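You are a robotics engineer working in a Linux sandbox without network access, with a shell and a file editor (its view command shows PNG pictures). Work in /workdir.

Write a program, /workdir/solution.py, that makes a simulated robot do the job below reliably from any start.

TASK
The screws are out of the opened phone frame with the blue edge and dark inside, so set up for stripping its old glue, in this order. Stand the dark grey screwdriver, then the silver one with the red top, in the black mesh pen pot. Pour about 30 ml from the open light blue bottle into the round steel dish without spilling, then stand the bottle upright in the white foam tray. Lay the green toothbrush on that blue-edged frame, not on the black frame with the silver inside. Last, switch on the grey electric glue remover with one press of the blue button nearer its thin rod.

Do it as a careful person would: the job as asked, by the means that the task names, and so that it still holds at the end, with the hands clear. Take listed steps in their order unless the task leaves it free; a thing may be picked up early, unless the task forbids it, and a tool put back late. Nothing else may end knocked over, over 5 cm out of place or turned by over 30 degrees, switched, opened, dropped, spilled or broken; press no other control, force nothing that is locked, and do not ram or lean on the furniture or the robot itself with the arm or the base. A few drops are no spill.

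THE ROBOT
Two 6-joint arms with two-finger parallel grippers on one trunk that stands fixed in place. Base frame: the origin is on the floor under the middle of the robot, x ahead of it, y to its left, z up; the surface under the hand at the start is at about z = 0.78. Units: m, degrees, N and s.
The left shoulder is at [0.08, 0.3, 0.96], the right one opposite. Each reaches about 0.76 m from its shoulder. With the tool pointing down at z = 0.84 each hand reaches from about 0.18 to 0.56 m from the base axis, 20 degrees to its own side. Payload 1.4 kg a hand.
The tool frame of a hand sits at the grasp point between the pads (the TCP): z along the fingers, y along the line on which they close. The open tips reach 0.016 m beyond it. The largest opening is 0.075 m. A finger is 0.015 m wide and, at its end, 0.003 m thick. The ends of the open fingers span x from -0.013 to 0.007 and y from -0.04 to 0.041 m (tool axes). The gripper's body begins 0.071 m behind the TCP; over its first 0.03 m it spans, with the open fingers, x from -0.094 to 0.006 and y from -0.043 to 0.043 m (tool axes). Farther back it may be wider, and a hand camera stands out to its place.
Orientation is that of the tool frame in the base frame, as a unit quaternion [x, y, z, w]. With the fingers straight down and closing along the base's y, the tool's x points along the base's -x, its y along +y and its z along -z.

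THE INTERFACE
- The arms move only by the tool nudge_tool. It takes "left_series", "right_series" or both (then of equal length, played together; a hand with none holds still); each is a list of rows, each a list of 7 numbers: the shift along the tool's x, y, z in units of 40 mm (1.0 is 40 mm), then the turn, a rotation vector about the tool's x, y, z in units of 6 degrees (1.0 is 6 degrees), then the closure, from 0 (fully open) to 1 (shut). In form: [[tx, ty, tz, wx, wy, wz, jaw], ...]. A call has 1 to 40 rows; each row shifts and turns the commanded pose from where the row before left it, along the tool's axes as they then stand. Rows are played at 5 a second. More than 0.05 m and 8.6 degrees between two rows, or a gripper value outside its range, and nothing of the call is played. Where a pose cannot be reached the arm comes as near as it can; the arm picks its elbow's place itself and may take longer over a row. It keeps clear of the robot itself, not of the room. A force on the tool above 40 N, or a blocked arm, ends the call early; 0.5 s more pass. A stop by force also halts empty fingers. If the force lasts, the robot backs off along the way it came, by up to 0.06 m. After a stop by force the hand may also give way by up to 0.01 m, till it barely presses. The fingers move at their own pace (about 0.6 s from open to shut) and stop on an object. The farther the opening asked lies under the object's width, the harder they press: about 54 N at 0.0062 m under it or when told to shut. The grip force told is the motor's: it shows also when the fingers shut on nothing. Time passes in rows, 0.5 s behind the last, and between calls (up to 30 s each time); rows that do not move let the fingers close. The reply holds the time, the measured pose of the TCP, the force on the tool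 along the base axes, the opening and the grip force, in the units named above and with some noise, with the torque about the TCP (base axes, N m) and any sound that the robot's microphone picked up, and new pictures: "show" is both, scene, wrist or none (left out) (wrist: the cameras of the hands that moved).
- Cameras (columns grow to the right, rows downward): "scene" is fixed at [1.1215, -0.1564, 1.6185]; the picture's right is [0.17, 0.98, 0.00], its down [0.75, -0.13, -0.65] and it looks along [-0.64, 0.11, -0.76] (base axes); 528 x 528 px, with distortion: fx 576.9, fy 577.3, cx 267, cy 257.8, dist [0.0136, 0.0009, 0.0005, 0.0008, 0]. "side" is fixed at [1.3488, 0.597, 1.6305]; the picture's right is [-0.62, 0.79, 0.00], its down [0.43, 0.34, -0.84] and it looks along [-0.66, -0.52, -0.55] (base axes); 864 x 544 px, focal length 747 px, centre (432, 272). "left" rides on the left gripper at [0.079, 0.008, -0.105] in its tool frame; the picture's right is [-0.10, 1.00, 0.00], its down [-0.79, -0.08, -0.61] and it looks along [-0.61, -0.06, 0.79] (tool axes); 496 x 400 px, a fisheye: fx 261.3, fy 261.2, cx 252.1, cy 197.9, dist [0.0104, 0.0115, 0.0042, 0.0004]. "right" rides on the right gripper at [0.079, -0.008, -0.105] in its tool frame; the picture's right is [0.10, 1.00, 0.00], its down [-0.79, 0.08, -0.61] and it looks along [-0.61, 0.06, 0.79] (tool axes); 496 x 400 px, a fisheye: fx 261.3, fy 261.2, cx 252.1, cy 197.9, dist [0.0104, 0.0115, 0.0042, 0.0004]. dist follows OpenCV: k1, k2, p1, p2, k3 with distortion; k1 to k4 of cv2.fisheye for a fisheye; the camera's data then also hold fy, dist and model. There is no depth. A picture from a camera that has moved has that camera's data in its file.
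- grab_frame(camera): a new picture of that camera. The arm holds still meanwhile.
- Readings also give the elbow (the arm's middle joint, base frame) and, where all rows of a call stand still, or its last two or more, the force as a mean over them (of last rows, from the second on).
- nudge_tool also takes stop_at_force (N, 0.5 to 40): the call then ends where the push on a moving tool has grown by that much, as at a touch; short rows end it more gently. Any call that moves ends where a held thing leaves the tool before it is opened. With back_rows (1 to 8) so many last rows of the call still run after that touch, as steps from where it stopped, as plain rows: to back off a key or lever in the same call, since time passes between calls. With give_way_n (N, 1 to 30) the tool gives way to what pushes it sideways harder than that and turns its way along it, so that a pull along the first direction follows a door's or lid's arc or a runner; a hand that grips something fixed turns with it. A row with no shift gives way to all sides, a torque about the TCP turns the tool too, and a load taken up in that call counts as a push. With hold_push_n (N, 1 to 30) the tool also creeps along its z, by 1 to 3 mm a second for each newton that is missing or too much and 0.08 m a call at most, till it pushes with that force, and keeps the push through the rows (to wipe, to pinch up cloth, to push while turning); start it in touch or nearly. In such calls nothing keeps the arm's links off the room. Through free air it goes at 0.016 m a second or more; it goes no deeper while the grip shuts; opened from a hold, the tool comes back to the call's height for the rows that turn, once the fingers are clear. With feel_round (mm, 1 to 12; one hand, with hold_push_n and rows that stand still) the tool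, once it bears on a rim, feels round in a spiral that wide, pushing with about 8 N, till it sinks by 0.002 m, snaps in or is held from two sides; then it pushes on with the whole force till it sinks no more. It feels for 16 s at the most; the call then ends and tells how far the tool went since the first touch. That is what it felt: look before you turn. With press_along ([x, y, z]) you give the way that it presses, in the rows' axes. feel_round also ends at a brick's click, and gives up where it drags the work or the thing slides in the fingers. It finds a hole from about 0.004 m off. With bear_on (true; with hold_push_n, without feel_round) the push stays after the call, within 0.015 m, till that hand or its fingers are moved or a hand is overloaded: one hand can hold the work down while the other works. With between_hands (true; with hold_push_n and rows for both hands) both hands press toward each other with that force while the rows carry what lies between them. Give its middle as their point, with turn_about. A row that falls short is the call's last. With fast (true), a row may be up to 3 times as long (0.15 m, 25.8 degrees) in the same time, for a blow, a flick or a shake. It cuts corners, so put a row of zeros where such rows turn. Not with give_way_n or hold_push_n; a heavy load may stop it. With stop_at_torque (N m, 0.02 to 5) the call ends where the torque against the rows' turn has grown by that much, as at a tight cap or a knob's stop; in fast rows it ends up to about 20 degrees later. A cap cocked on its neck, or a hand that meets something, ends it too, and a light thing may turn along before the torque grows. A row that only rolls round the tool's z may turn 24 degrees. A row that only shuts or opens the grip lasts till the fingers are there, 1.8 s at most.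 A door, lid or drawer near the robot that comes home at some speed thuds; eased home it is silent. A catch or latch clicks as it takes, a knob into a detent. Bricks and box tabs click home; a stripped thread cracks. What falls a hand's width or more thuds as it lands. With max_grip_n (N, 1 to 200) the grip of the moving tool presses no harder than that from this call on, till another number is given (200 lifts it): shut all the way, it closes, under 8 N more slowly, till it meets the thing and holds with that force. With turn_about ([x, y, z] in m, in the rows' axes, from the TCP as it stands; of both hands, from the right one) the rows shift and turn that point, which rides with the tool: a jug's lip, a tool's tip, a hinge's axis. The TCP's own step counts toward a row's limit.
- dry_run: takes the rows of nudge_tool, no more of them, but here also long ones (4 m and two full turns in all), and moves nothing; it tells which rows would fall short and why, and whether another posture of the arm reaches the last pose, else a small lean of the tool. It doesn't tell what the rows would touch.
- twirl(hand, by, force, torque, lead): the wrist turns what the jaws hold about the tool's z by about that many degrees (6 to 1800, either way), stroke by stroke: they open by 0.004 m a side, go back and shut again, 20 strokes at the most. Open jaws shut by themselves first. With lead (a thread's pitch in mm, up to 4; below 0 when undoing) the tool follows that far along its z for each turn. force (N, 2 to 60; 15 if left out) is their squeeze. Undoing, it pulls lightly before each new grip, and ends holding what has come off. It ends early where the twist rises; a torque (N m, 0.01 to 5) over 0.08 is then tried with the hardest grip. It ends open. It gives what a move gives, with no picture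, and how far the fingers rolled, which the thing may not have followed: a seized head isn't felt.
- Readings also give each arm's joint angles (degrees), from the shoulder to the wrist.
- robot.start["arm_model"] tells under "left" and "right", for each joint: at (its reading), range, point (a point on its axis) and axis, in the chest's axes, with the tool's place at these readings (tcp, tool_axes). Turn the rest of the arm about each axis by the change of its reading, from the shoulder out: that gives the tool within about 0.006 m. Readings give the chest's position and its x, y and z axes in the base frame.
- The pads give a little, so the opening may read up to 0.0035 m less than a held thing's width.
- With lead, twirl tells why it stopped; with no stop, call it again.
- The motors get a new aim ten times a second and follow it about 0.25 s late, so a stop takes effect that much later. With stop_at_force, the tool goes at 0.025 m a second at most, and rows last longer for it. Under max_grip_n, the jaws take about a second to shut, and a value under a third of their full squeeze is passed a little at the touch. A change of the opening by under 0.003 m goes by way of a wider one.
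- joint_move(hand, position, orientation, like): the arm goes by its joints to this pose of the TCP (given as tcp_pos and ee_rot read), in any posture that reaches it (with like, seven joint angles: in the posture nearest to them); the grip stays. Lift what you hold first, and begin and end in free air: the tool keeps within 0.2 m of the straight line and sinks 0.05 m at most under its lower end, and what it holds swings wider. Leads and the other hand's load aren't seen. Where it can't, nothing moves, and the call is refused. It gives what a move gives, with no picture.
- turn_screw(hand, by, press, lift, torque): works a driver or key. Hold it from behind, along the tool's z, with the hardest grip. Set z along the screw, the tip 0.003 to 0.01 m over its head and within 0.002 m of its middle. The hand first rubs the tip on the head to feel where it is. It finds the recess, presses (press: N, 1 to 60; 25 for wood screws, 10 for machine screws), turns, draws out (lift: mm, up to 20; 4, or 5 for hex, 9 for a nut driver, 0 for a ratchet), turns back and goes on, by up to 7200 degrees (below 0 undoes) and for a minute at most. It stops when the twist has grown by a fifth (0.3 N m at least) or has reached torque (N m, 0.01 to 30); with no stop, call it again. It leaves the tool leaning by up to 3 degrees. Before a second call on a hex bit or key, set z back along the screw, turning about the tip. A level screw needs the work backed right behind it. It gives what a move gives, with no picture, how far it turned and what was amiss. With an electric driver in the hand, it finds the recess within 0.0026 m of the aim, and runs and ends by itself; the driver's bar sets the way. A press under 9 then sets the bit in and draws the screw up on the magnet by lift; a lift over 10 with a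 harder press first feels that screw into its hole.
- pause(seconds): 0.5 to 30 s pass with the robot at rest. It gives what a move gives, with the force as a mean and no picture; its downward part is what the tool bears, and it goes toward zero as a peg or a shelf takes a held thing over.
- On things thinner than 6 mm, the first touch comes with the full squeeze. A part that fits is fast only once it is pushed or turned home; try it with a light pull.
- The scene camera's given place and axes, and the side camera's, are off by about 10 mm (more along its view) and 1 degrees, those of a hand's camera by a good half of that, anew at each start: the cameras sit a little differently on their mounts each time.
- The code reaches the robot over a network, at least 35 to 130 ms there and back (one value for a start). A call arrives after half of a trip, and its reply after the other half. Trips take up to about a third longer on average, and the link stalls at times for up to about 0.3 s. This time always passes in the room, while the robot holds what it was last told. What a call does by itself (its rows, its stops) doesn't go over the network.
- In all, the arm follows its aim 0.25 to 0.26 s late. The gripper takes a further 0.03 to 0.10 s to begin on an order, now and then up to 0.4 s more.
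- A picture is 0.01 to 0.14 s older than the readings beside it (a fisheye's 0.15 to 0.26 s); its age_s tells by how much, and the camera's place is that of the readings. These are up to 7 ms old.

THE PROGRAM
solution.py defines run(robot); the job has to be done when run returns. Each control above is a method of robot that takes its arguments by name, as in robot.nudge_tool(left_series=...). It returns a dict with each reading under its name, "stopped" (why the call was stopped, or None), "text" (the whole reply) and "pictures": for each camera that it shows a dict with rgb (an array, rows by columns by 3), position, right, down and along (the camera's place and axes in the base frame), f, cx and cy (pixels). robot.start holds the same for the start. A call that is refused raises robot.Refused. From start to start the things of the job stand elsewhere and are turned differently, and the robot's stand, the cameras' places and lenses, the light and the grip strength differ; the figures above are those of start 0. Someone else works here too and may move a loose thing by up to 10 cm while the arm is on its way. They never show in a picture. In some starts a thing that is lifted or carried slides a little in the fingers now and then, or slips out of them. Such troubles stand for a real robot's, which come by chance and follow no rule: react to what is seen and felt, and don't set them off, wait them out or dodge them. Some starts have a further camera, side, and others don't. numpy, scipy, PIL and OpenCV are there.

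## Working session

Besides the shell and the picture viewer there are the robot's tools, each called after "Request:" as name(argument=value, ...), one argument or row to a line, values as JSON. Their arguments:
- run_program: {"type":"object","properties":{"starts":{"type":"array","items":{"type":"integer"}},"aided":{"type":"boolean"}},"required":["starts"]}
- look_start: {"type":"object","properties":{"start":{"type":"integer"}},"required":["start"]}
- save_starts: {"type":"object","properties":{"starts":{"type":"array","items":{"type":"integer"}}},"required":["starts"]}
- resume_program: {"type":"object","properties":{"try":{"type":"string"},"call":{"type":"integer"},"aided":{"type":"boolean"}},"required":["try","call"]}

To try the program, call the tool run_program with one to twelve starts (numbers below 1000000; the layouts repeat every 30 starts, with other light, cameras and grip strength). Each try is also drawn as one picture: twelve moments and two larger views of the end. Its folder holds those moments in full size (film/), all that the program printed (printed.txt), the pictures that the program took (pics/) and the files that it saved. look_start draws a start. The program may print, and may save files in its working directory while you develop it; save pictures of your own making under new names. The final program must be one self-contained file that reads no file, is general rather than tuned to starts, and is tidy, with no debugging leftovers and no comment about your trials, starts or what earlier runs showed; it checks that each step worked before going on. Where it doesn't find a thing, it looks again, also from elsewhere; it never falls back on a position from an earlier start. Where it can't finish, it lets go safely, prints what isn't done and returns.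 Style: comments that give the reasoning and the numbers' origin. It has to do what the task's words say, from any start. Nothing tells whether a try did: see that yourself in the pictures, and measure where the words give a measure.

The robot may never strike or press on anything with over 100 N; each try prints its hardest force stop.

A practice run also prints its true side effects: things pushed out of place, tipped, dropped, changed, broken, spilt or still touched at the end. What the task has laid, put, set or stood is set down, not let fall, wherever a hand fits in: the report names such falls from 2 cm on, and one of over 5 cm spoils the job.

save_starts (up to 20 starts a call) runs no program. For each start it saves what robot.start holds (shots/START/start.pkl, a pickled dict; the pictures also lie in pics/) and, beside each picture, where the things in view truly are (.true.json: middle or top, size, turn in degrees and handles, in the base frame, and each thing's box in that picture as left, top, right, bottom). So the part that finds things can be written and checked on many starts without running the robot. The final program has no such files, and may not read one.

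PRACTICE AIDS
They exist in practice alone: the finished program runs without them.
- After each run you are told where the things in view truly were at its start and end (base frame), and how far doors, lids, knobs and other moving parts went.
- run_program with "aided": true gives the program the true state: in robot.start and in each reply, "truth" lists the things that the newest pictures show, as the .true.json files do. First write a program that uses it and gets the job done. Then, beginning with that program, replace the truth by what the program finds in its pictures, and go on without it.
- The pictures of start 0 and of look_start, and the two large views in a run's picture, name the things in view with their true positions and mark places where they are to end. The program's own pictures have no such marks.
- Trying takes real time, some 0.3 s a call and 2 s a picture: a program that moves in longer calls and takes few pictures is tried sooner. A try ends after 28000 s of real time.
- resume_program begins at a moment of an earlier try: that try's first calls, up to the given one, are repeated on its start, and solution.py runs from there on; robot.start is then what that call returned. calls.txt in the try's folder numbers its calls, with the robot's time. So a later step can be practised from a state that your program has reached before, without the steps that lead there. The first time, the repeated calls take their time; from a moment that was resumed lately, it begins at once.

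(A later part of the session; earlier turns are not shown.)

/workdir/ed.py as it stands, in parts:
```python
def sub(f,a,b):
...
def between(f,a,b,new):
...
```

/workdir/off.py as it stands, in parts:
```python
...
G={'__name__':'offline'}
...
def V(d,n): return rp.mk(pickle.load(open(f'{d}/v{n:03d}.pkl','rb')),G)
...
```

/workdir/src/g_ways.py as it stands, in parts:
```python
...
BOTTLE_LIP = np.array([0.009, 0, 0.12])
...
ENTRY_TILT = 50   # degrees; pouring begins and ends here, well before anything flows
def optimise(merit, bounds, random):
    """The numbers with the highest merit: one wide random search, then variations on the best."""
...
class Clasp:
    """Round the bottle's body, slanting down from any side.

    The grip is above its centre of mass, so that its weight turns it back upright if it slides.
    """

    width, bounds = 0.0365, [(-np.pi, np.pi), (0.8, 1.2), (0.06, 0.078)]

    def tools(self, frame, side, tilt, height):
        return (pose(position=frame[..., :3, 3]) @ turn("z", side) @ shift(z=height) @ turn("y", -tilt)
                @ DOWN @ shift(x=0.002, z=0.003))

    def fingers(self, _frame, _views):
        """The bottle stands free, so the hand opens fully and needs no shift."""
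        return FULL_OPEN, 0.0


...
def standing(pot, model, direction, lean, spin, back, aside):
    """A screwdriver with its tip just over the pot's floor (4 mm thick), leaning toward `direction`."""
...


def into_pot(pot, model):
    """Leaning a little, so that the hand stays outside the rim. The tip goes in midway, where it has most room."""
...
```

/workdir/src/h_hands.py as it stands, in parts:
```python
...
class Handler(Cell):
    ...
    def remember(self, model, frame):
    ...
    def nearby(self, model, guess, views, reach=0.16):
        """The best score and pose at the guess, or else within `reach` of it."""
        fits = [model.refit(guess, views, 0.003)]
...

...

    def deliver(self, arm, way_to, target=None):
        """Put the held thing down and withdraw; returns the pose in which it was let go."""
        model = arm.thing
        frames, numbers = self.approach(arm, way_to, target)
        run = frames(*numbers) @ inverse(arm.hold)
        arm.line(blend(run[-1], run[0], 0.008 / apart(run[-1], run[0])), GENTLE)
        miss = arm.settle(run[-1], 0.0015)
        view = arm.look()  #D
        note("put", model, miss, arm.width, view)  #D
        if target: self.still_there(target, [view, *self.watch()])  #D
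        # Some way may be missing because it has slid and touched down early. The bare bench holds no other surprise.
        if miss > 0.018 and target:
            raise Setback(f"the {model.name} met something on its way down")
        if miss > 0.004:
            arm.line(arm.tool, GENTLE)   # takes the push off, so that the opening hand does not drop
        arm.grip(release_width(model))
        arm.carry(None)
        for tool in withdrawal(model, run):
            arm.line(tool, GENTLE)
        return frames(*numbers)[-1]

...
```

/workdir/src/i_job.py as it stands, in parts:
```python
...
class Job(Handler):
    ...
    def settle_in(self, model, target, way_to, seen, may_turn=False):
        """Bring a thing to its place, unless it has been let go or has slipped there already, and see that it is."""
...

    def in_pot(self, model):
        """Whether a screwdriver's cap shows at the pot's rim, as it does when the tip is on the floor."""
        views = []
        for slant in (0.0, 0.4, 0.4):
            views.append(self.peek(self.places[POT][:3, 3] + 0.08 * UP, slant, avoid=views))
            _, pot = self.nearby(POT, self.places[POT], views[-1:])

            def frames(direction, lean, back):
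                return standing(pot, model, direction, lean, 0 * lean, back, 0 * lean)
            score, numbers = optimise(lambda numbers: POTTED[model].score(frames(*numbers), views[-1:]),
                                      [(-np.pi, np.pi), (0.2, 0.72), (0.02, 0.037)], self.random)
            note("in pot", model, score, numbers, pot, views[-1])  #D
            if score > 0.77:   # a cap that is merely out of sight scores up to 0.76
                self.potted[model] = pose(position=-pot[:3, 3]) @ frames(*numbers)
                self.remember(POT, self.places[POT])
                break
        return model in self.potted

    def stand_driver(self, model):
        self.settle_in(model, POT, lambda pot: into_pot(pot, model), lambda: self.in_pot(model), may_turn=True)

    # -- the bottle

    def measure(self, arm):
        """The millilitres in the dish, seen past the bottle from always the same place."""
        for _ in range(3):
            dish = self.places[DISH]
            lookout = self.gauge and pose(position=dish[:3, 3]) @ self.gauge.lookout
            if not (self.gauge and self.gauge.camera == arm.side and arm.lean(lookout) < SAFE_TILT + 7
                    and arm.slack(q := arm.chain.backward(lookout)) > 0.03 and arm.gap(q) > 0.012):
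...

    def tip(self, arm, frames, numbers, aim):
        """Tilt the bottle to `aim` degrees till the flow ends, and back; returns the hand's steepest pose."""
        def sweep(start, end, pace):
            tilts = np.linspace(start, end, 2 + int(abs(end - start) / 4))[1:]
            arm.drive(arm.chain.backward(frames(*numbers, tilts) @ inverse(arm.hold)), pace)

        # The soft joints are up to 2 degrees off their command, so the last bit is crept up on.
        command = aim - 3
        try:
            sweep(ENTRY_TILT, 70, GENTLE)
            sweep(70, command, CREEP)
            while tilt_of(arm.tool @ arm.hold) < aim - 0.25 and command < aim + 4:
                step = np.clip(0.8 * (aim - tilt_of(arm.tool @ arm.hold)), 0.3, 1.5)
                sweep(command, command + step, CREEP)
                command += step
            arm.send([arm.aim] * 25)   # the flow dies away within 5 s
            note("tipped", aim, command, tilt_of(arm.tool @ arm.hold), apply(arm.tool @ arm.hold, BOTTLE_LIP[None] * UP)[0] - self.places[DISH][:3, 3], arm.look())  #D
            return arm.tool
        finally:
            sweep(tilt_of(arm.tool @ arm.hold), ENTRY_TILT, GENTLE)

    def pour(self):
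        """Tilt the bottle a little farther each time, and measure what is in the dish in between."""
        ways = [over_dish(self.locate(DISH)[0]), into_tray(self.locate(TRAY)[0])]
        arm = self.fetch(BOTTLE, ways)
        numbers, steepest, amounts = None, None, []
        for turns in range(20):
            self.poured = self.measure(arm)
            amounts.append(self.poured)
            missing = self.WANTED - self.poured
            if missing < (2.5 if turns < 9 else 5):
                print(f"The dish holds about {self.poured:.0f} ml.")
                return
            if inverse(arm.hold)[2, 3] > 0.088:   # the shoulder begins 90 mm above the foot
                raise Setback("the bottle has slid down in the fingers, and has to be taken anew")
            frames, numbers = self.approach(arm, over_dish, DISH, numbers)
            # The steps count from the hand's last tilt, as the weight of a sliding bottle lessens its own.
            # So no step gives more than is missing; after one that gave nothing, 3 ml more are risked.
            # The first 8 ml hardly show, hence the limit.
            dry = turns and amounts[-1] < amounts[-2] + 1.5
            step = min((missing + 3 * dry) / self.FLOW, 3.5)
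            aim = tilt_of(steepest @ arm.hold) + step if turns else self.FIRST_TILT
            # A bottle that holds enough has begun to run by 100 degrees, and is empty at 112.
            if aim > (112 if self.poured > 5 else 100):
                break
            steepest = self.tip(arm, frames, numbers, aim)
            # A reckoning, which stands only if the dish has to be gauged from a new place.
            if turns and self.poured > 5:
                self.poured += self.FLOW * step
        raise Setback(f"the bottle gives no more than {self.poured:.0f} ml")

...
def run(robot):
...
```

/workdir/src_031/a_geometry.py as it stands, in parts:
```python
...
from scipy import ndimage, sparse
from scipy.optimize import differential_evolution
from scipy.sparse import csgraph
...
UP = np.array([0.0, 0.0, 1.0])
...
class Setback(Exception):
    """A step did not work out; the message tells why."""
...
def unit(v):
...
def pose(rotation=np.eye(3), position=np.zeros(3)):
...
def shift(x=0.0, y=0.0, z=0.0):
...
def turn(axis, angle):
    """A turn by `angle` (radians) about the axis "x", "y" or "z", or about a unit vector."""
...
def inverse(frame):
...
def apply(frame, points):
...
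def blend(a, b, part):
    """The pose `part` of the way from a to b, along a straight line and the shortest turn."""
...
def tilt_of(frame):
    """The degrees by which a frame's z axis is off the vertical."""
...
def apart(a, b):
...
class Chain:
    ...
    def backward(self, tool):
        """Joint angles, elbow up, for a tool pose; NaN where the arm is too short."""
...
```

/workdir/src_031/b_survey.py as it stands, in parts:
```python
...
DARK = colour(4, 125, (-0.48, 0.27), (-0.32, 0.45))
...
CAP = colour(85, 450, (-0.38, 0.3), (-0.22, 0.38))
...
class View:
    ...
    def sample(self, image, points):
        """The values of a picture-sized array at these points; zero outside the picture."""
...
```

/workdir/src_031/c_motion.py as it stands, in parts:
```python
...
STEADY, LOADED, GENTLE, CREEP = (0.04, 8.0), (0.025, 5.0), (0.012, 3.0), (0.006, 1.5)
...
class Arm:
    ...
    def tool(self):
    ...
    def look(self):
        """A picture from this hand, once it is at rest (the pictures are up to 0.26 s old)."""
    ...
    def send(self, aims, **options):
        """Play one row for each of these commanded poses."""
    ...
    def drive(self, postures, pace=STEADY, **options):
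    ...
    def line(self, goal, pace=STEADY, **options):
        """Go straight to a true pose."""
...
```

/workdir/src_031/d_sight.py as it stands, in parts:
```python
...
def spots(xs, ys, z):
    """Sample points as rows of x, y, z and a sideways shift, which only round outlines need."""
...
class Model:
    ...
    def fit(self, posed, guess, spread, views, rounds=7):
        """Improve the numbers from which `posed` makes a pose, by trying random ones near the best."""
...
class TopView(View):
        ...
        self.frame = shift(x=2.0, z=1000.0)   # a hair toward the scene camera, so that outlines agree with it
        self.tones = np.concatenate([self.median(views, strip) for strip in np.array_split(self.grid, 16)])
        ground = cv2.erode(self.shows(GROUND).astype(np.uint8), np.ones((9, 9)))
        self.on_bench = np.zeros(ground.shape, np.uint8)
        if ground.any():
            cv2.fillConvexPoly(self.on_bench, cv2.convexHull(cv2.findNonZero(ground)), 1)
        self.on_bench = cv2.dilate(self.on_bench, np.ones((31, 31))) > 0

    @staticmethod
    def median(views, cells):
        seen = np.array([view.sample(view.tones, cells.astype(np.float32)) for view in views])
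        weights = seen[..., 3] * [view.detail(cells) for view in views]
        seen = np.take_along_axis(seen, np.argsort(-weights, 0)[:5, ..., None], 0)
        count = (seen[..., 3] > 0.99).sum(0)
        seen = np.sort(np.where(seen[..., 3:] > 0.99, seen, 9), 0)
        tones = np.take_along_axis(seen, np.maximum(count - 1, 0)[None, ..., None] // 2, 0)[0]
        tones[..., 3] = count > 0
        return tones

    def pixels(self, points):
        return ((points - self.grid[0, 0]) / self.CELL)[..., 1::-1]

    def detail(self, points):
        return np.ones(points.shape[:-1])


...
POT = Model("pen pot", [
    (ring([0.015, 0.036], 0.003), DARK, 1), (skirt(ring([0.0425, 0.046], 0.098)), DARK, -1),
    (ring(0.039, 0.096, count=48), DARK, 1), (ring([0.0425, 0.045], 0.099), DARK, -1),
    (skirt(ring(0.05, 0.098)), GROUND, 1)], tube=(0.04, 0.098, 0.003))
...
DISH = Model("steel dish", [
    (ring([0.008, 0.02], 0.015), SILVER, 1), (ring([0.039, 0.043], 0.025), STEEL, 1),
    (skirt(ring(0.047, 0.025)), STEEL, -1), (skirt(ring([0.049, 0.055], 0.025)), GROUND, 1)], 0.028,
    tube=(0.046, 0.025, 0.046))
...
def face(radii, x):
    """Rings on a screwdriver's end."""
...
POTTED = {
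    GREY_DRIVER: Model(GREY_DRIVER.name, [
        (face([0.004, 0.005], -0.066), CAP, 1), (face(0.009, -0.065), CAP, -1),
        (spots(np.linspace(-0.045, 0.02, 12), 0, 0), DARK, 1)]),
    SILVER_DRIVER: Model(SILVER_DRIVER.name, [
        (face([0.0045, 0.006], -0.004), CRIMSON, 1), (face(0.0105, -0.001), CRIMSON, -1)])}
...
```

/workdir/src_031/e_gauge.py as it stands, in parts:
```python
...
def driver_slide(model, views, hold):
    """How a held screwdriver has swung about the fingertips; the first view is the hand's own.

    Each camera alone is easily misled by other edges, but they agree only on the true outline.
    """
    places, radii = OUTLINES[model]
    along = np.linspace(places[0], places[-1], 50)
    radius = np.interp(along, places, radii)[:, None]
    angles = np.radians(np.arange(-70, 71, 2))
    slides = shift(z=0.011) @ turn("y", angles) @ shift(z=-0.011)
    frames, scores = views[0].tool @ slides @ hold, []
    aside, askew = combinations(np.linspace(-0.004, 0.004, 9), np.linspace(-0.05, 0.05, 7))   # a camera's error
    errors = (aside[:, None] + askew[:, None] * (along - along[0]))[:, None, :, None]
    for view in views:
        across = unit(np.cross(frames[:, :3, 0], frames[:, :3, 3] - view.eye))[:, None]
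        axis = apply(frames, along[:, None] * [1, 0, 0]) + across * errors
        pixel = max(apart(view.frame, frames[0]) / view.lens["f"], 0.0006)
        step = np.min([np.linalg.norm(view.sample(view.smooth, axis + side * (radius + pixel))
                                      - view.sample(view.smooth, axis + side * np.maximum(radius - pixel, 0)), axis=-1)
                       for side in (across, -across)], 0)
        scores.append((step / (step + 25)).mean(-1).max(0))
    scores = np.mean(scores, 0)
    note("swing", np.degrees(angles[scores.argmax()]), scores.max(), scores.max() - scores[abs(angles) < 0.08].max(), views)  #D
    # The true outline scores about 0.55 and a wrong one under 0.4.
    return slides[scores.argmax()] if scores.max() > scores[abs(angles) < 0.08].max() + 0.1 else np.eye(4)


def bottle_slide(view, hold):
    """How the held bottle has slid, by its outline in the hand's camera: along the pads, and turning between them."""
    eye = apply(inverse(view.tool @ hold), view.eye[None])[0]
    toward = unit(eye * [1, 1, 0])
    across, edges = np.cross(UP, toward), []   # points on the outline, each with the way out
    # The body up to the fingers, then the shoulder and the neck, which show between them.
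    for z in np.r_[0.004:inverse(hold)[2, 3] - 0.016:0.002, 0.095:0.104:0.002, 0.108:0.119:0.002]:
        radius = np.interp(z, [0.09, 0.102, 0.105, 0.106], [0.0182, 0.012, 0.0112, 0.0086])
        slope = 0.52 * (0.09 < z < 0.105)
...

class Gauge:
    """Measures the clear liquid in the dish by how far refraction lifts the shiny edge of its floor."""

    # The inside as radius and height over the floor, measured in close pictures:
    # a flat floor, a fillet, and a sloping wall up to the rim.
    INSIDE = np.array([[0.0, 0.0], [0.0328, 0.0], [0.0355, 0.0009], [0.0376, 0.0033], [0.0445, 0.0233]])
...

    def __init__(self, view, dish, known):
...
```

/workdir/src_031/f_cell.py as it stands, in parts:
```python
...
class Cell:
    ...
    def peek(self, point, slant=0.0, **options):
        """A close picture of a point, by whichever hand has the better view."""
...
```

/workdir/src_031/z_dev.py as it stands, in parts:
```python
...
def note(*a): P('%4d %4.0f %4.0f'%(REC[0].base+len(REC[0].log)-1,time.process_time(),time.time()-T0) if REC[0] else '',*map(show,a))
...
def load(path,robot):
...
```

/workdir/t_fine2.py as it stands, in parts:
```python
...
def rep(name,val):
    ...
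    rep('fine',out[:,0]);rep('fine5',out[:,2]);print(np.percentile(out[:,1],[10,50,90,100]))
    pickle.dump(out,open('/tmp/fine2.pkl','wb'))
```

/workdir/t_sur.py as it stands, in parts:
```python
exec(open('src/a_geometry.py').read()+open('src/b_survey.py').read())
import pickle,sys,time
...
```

```bash
cd /workdir; cat t_lag2.py; timeout 300 python3 t_lag2.py | tail -30; grep -n "SETBACK\|checkpoint" runs/034_start109/out.txt runs/034_start114/out.txt runs/034_start112/out.txt runs/034_start116/out.txt
```

```text
import re,glob,pickle,numpy as np
from scipy.spatial.transform import Rotation as R
np.set_printoptions(suppress=True,precision=1,linewidth=200)
out={}
for d in sorted(glob.glob('runs/02[789]_start*')+glob.glob('runs/03[024]_start*')):
    L=open(d+'/out.txt').read().split('\n');log=pickle.load(open(d+'/log.pkl','rb'))
    for l in L:
        m=re.match(r'\s*(\d+).* put (.*?) (0\.\d+) \S+ <v\d+ (\w+)',l)
        if not m: continue
        n,s=int(m[1]),m[4];e=n
        while s+'_tcp_pos' not in log[e][2]: e-=1
        while n>0 and not(log[n][0]=='nudge_tool' and len(log[n][1].get(s+'_series',[]))>2): n-=1
        long=len(log[n][1][s+'_series'])>7
        v=1000*np.subtract(log[n][2][s+'_tcp_pos'],log[e][2][s+'_tcp_pos'])-[0,0,8]
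        out.setdefault((m[2],long),[]).append(np.r_[v[2],np.hypot(*v[:2]),1000*float(m[3])])
        if long and v[2]>6: print(d,m[2],m[1],v,m[3])
for k,v in out.items():
    v=np.array(v);print(k,len(v),'z',np.percentile(v[:,0],[0,10,50,90,100]),'xy',np.percentile(v[:,1],[50,90,100]),'miss',np.percentile(v[:,2],[50,90,100]))
('dark grey screwdriver', True) 47 z [-1.3  0.   1.9  4.5  5.9] xy [2.5 3.9 5.7] miss [1.  1.4 2.2]
('silver screwdriver', False) 5 z [-2.5 -0.5  3.5  5.3  5.9] xy [2.6 3.3 3.4] miss [1.4 4.1 5.8]
('silver screwdriver', True) 49 z [-2.3 -0.6  1.9  3.9  4.6] xy [2.7 4.1 6.2] miss [1.  1.4 1.5]
('light blue bottle', False) 55 z [-8.1 -3.6  2.7  7.1  8.8] xy [2.5 4.5 9.5] miss [ 1.9  6.  31.8]
('green toothbrush', False) 45 z [-0.5  3.3  6.7  9.2 10. ] xy [1.7 3.7 5.3] miss [ 1.2  1.5 10.8]
('dark grey screwdriver', False) 17 z [0.7 1.7 3.1 4.  4.8] xy [2.5 3.2 4.2] miss [1.3 1.4 1.5]
runs/034_start109/out.txt:2:== checkpoint 2 call 36 rss 433
runs/034_start109/out.txt:26:== checkpoint 3 call 80 rss 433
runs/034_start109/out.txt:59: 125   92  584 SETBACK the left arm did not finish its move (held back) 
runs/034_start109/out.txt:95:== checkpoint 4 call 195 rss 433
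runs/034_start109/out.txt:175:== checkpoint 5 call 307 rss 433
runs/034_start109/out.txt:186:== checkpoint 6 call 325 rss 433
runs/034_start109/out.txt:208:== checkpoint 7 call 369 rss 433
runs/034_start114/out.txt:2:== checkpoint 2 call 36 rss 428
runs/034_start114/out.txt:12:  59   70  383 SETBACK the fingers did not close on the dark grey screwdriver 
runs/034_start114/out.txt:58:== checkpoint 3 call 147 rss 428
runs/034_start114/out.txt:83: 182  131  773 SETBACK the left arm did not finish its move (held back) 
runs/034_start114/out.txt:123:== checkpoint 4 call 254 rss 428
runs/034_start114/out.txt:207:== checkpoint 5 call 361 rss 428
runs/034_start114/out.txt:218:== checkpoint 6 call 381 rss 428
runs/034_start114/out.txt:241:== checkpoint 7 call 425 rss 428
runs/034_start112/out.txt:2:== checkpoint 2 call 36 rss 432
runs/034_start112/out.txt:49:== checkpoint 3 call 121 rss 432
runs/034_start112/out.txt:75:== checkpoint 4 call 165 rss 432
runs/034_start112/out.txt:209:== checkpoint 5 call 323 rss 432
runs/034_start112/out.txt:220:== checkpoint 6 call 339 rss 432
runs/034_start112/out.txt:236: 366  173 2070 SETBACK the left arm did not finish its move (stopped in row 7 (left hand): the held thing left the tool; the commanded pose is now the measured one) 
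runs/034_start112/out.txt:259:== checkpoint 7 call 415 rss 432
runs/034_start116/out.txt:2:== checkpoint 2 call 36 rss 432
runs/034_start116/out.txt:26:== checkpoint 3 call 77 rss 432
runs/034_start116/out.txt:53:== checkpoint 4 call 123 rss 432
runs/034_start116/out.txt:203:== checkpoint 5 call 312 rss 432
runs/034_start116/out.txt:217:== checkpoint 6 call 332 rss 432
runs/034_start116/out.txt:242:== checkpoint 7 call 379 rss 432
```

```bash
cd /workdir; cp -r src src_034; cat > /tmp/e1.py <<'EOF'
from ed import *
sub('a_geometry.py','from scipy.optimize import differential_evolution','from scipy.optimize import differential_evolution, least_squares')
sub('e_gauge.py','''    # The true outline scores about 0.55 and a wrong one under 0.4.
    return slides[scores.argmax()] if scores.max() > scores[abs(angles) < 0.08].max() + 0.1 else np.eye(4)
''','''    # The true outline scores about 0.55, and a wrong one never over 0.04 more than the true one.
    return slides[scores.argmax()] if scores.max() > scores[abs(angles) < 0.08].max() + 0.06 else np.eye(4)
''')
between('e_gauge.py','def bottle_slide(view, hold):','class Gauge:','''def bottle_outline(eye, grip):
    """Points on the bottle's outline as seen from `eye`, and the ways out from them; it is held `grip` high."""
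    toward = unit(eye * [1, 1, 0])
    across, edges = np.cross(UP, toward), []
    # The body up to the fingers, then the shoulder and the neck, which show between them.
    for z in np.r_[0.004:grip - 0.016:0.002, 0.095:0.104:0.002, 0.108:0.119:0.002]:
        radius = np.interp(z, [0.09, 0.102, 0.105, 0.106], [0.0182, 0.012, 0.0112, 0.0086])
        slope = 0.52 * (0.09 < z < 0.105)
        ahead = (radius - slope * (eye[2] - z)) / (eye @ toward)   # where the line of sight grazes it
        for sign in (-1, 1):
            out = sign * np.sqrt(1 - ahead ** 2) * across + ahead * toward
            edges.append((z * UP + radius * out, unit(out + slope * UP)))
    for z, radius, out, count in ((0.0, 0.0168, -UP, 20), (0.12, 0.0086, UP, 10)):   # the foot and the lip
        half = np.sign((z * UP - eye) @ out) * toward   # the half of the circle that sticks out
        edges += [(z * UP + radius * (np.sin(a) * across + np.cos(a) * half), out) for a in np.linspace(-1, 1, count)]
    return np.array(edges).swapaxes(0, 1)


def bottle_slide(view, hold):
    """How the held bottle has slid, by its outline in the hand's camera: along the pads, and turning between them."""
    eye = apply(inverse(view.tool @ hold), view.eye[None])[0]
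    points, outs = bottle_outline(eye, inverse(hold)[2, 3])
    usual = np.array([0.018, 0.014, 0.4, 0.003, 0.05])   # down, outward and turned; then the fingers' play

    def slides(down, outward, angle):
        along = np.multiply.outer(outward, np.cross([0, 1, 0], hold[:3, 2])) - np.multiply.outer(down, hold[:3, 2])
        return pose(position=along) @ turn("y", angle)

    def outline(numbers, beyond=0.0):
        wobble = turn(hold[:3, :3] @ unit(eye * [1, 1, 0]), numbers[4])
        return apply(view.tool @ shift(y=numbers[3]) @ slides(*numbers[:3]) @ wobble @ hold, points + beyond * outs)

    def cost(numbers):
        inside, outside = (view.sample(view.smooth, outline(numbers, beyond)) for beyond in (-0.0006, 0.0006))
        step = np.linalg.norm(outside - inside, axis=-1)
        # A step of 40 in colour is a fair edge, and a stronger one counts little more.
        return 0.02 * np.square(numbers.T / usual).sum(1) - (step / (step + 40)).mean(1)

    def sharpened(guess):
        """The numbers that put the outline on the strongest edges within 2 mm, to a fraction of a pixel."""
        probes = np.stack([outline(guess, beyond) for beyond in np.linspace(-0.002, 0.002, 31)], 1)
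        rise = np.linalg.norm(ndimage.gaussian_filter1d(view.sample(view.smooth, probes), 4, 1, order=1), axis=-1)
        pixels, strength = view.pixels(probes), rise.max(1, keepdims=True) + 1e-6
        peak = (rise[..., None] / strength[..., None]) ** 8 + 1e-9
        edges = (peak * pixels).sum(1) / peak.sum(1)
        normals = unit(pixels[:, -1] - pixels[:, 0]) * strength / (strength + 2)

        def misses(numbers):
            return np.r_[((view.pixels(outline(numbers)) - edges) * normals).sum(1), 0.3 * (numbers - guess) / usual]
        return least_squares(misses, guess, loss="cauchy", f_scale=0.4, x_scale=usual).x

    # Its weight can draw it twice as far down, till the fingers are at its shoulder.
    best = differential_evolution(cost, np.c_[-usual, usual * [2, 1, 1, 1, 1]], strategy="rand1bin", mutation=0.5,
                                  recombination=0.9, popsize=60, tol=0.002, seed=0, polish=False,
                                  updating="deferred", vectorized=True)
    note("slide", -best.fun, slides(*best.x[:3]), np.degrees(best.x[2]), np.degrees(sharpened(sharpened(best.x))[2]))  #D
    # The true outline scores 0.55 or more, and a wrong one under 0.45.
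    return slides(*sharpened(sharpened(best.x))[:3]) if -best.fun > 0.47 else np.eye(4)


''')
sub('d_sight.py','''        (face([0.004, 0.005], -0.066), CAP, 1), (face(0.009, -0.065), CAP, -1),
        (spots(np.linspace(-0.045, 0.02, 12), 0, 0), DARK, 1)]),''','''        (face([0.004, 0.005], -0.066), CAP, 1), (face(0.009, -0.065), CAP, -1), (face(0.0003, -0.066), CAP, -1),
        (spots(np.linspace(-0.045, 0.02, 12), 0, 0), DARK, 1)]),''')
between('i_job.py','    def in_pot(self, model):','    # -- the bottle','''    def in_pot(self, model):
        """Whether a screwdriver's cap shows at the pot's rim, as it does when the tip is on the floor."""
        for slant in (0.0, 0.0, 0.4):
            view = self.peek(self.places[POT][:3, 3] + 0.08 * UP, slant)
            _, pot = self.nearby(POT, self.places[POT], [view])

            def frames(direction, lean, back):
                return standing(pot, model, direction, lean, 0 * lean, back, 0 * lean)
            # The cap is small and easily missed, so each sixth of the rim gets a search of its own.
            fits = [optimise(lambda numbers: POTTED[model].score(frames(*numbers), [view]),
                             [(start, start + np.pi / 3), (0.2, 0.72), (0.02, 0.037)], self.random)
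                    for start in np.arange(6) * np.pi / 3]
            score, numbers = max(fits, key=lambda fit: fit[0])
            note("in pot", model, score, numbers, pot, view)  #D
            if score > 0.77:   # anything but the cap scores up to 0.77
                self.potted[model] = pose(position=-pot[:3, 3]) @ frames(*numbers)
                self.remember(POT, self.places[POT])
                break
        return model in self.potted

    def stand_driver(self, model):
        for other in list(self.potted):   # it may have rolled along the rim, into the way of this one
            self.in_pot(other)
        self.settle_in(model, POT, lambda pot: into_pot(pot, model), lambda: self.in_pot(model), may_turn=True)

''')
between('i_job.py','    def tip(self, arm, frames, numbers, aim):','    def pour(self):','''    def tip(self, arm, frames, numbers, aim, hold):
        """Tilt the bottle to `aim` degrees till the flow ends, and back; returns the tilt reached and the hold.

        Each degree counts here, so its pose in the hand, `hold`, is measured anew before and after the flow.
        """
        def sweep(start, end, pace):
            tilts = np.linspace(start, end, 2 + int(abs(end - start) / 4))[1:]
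            arm.drive(arm.chain.backward(frames(*numbers, tilts) @ inverse(arm.hold)), pace)

        # The soft joints are up to 2 degrees off their command and a slide adds up to 6, so the rest is crept up on.
        command = aim - 8
        try:
            sweep(ENTRY_TILT, 70, GENTLE)
            sweep(70, command, CREEP)
            seen = bottle_slide(arm.look(), hold) @ hold
            note("slid", tilt_of(arm.tool @ seen) - tilt_of(arm.tool @ hold), tilt_of(arm.tool @ seen))  #D
            if abs(tilt_of(arm.tool @ seen) - tilt_of(arm.tool @ hold)) > 1.2:   # four times the fits' scatter
                hold = seen
            while (short := aim - tilt_of(arm.tool @ hold)) > 0.25 and command < aim + 10:
                step = np.clip(0.75 * short, 0.3, 3)
                sweep(command, command + step, CREEP)
                command += step
            arm.send([arm.aim] * 25)   # the flow dies away within 5 s
            old, view = hold, arm.look()  #D
            hold = bottle_slide(arm.look(), hold) @ hold
            note("tipped", aim, command, tilt_of(arm.tool @ old), tilt_of(arm.tool @ hold), tilt_of(arm.tool @ arm.hold), apply(arm.tool @ hold, BOTTLE_LIP[None] * UP)[0] - self.places[DISH][:3, 3], view)  #D
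            return tilt_of(arm.tool @ hold), hold
        finally:
            sweep(tilt_of(arm.tool @ arm.hold), ENTRY_TILT, GENTLE)

''')
sub('i_job.py','numbers, steepest, amounts = None, None, []','numbers, steepest, hold, amounts = None, None, arm.hold, []')
sub('i_job.py','''            # The steps count from the hand's last tilt, as the weight of a sliding bottle lessens its own.
            # So no step gives more than is missing; after one that gave nothing, 3 ml more are risked.
''','''            # No step gives more than is missing, but after one that gave nothing, 3 ml more are risked.
''')
sub('i_job.py','aim = tilt_of(steepest @ arm.hold) + step if turns else self.FIRST_TILT','aim = steepest + step if turns else self.FIRST_TILT')
sub('i_job.py','steepest = self.tip(arm, frames, numbers, aim)','steepest, hold = self.tip(arm, frames, numbers, aim, hold)')
sub('h_hands.py','''    def deliver(self, arm, way_to, target=None):''','''    @staticmethod
    def feel_way(arm, start, end):
        """Go three quarters of the way into the pot by stages, as a tip that catches there would push it over."""
        for part in np.linspace(0, 0.75, 8)[1:]:
            arm.line(blend(start, end, part), GENTLE)
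            note("stage", part, apart(arm.tool, blend(start, end, part)))  #D
            if apart(arm.tool, blend(start, end, part)) > 0.012:   # a free hand trails by 8 mm at most
                arm.line(start, GENTLE)
                raise Setback(f"the {arm.thing.name} has caught on something in the pot")

    def deliver(self, arm, way_to, target=None):''')
sub('h_hands.py','''        arm.line(blend(run[-1], run[0], 0.008 / apart(run[-1], run[0])), GENTLE)
''','''        if target is POT:
            self.feel_way(arm, run[0], run[-1])
        arm.line(blend(run[-1], run[0], 0.008 / apart(run[-1], run[0])), GENTLE)
''')
sub('g_ways.py','so that its weight turns it back upright if it slides.','so that its weight tends to turn it back upright if it slides.')
EOF
PYTHONPATH=. python3 /tmp/e1.py; ./build.sh z_full
cat > t_fine4.py <<'EOF'
from t_fine2 import *
import time
G['note']=lambda *a:None
def work(x):
    v=V(x['d'],x['v']);t=time.time();h=bottle_slide(v,x['hold'])@x['hold'];t=time.time()-t
    h2=bottle_slide(v,h)@h
    return tilt_of(v.tool@h),tilt_of(v.tool@h2),t
with mp.Pool(2) as p: out=np.array(p.map(work,data))
rep('DE',[tilt_of(x['tool']@x['slide']@x['hold']) for x in data]);rep('new',out[:,0]);rep('twice',out[:,1]);print('again',np.percentile(abs(out[:,0]-out[:,1]),[50,90,97,100]),out[:,2].mean())
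old=pickle.load(open('/tmp/fine2.pkl','rb'));rep('proto',old[:,2])
EOF
time timeout 560 python3 t_fine4.py
```

```text
DE 122 rms 0.73 [0.56 1.2  1.41 1.74] abs 0.26+-0.95
new 122 rms 0.53 [0.39 0.8  1.07 1.66] abs -0.66+-0.73
twice 122 rms 0.52 [0.38 0.8  1.08 1.66] abs -0.65+-0.73
again [0.007 0.071 0.119 0.237] 0.4297989076183688
proto 122 rms 0.56 [0.38 0.85 1.24 1.7 ] abs -0.69+-0.79
real	1m10.876s
user	2m15.569s
sys	0m0.664s
```

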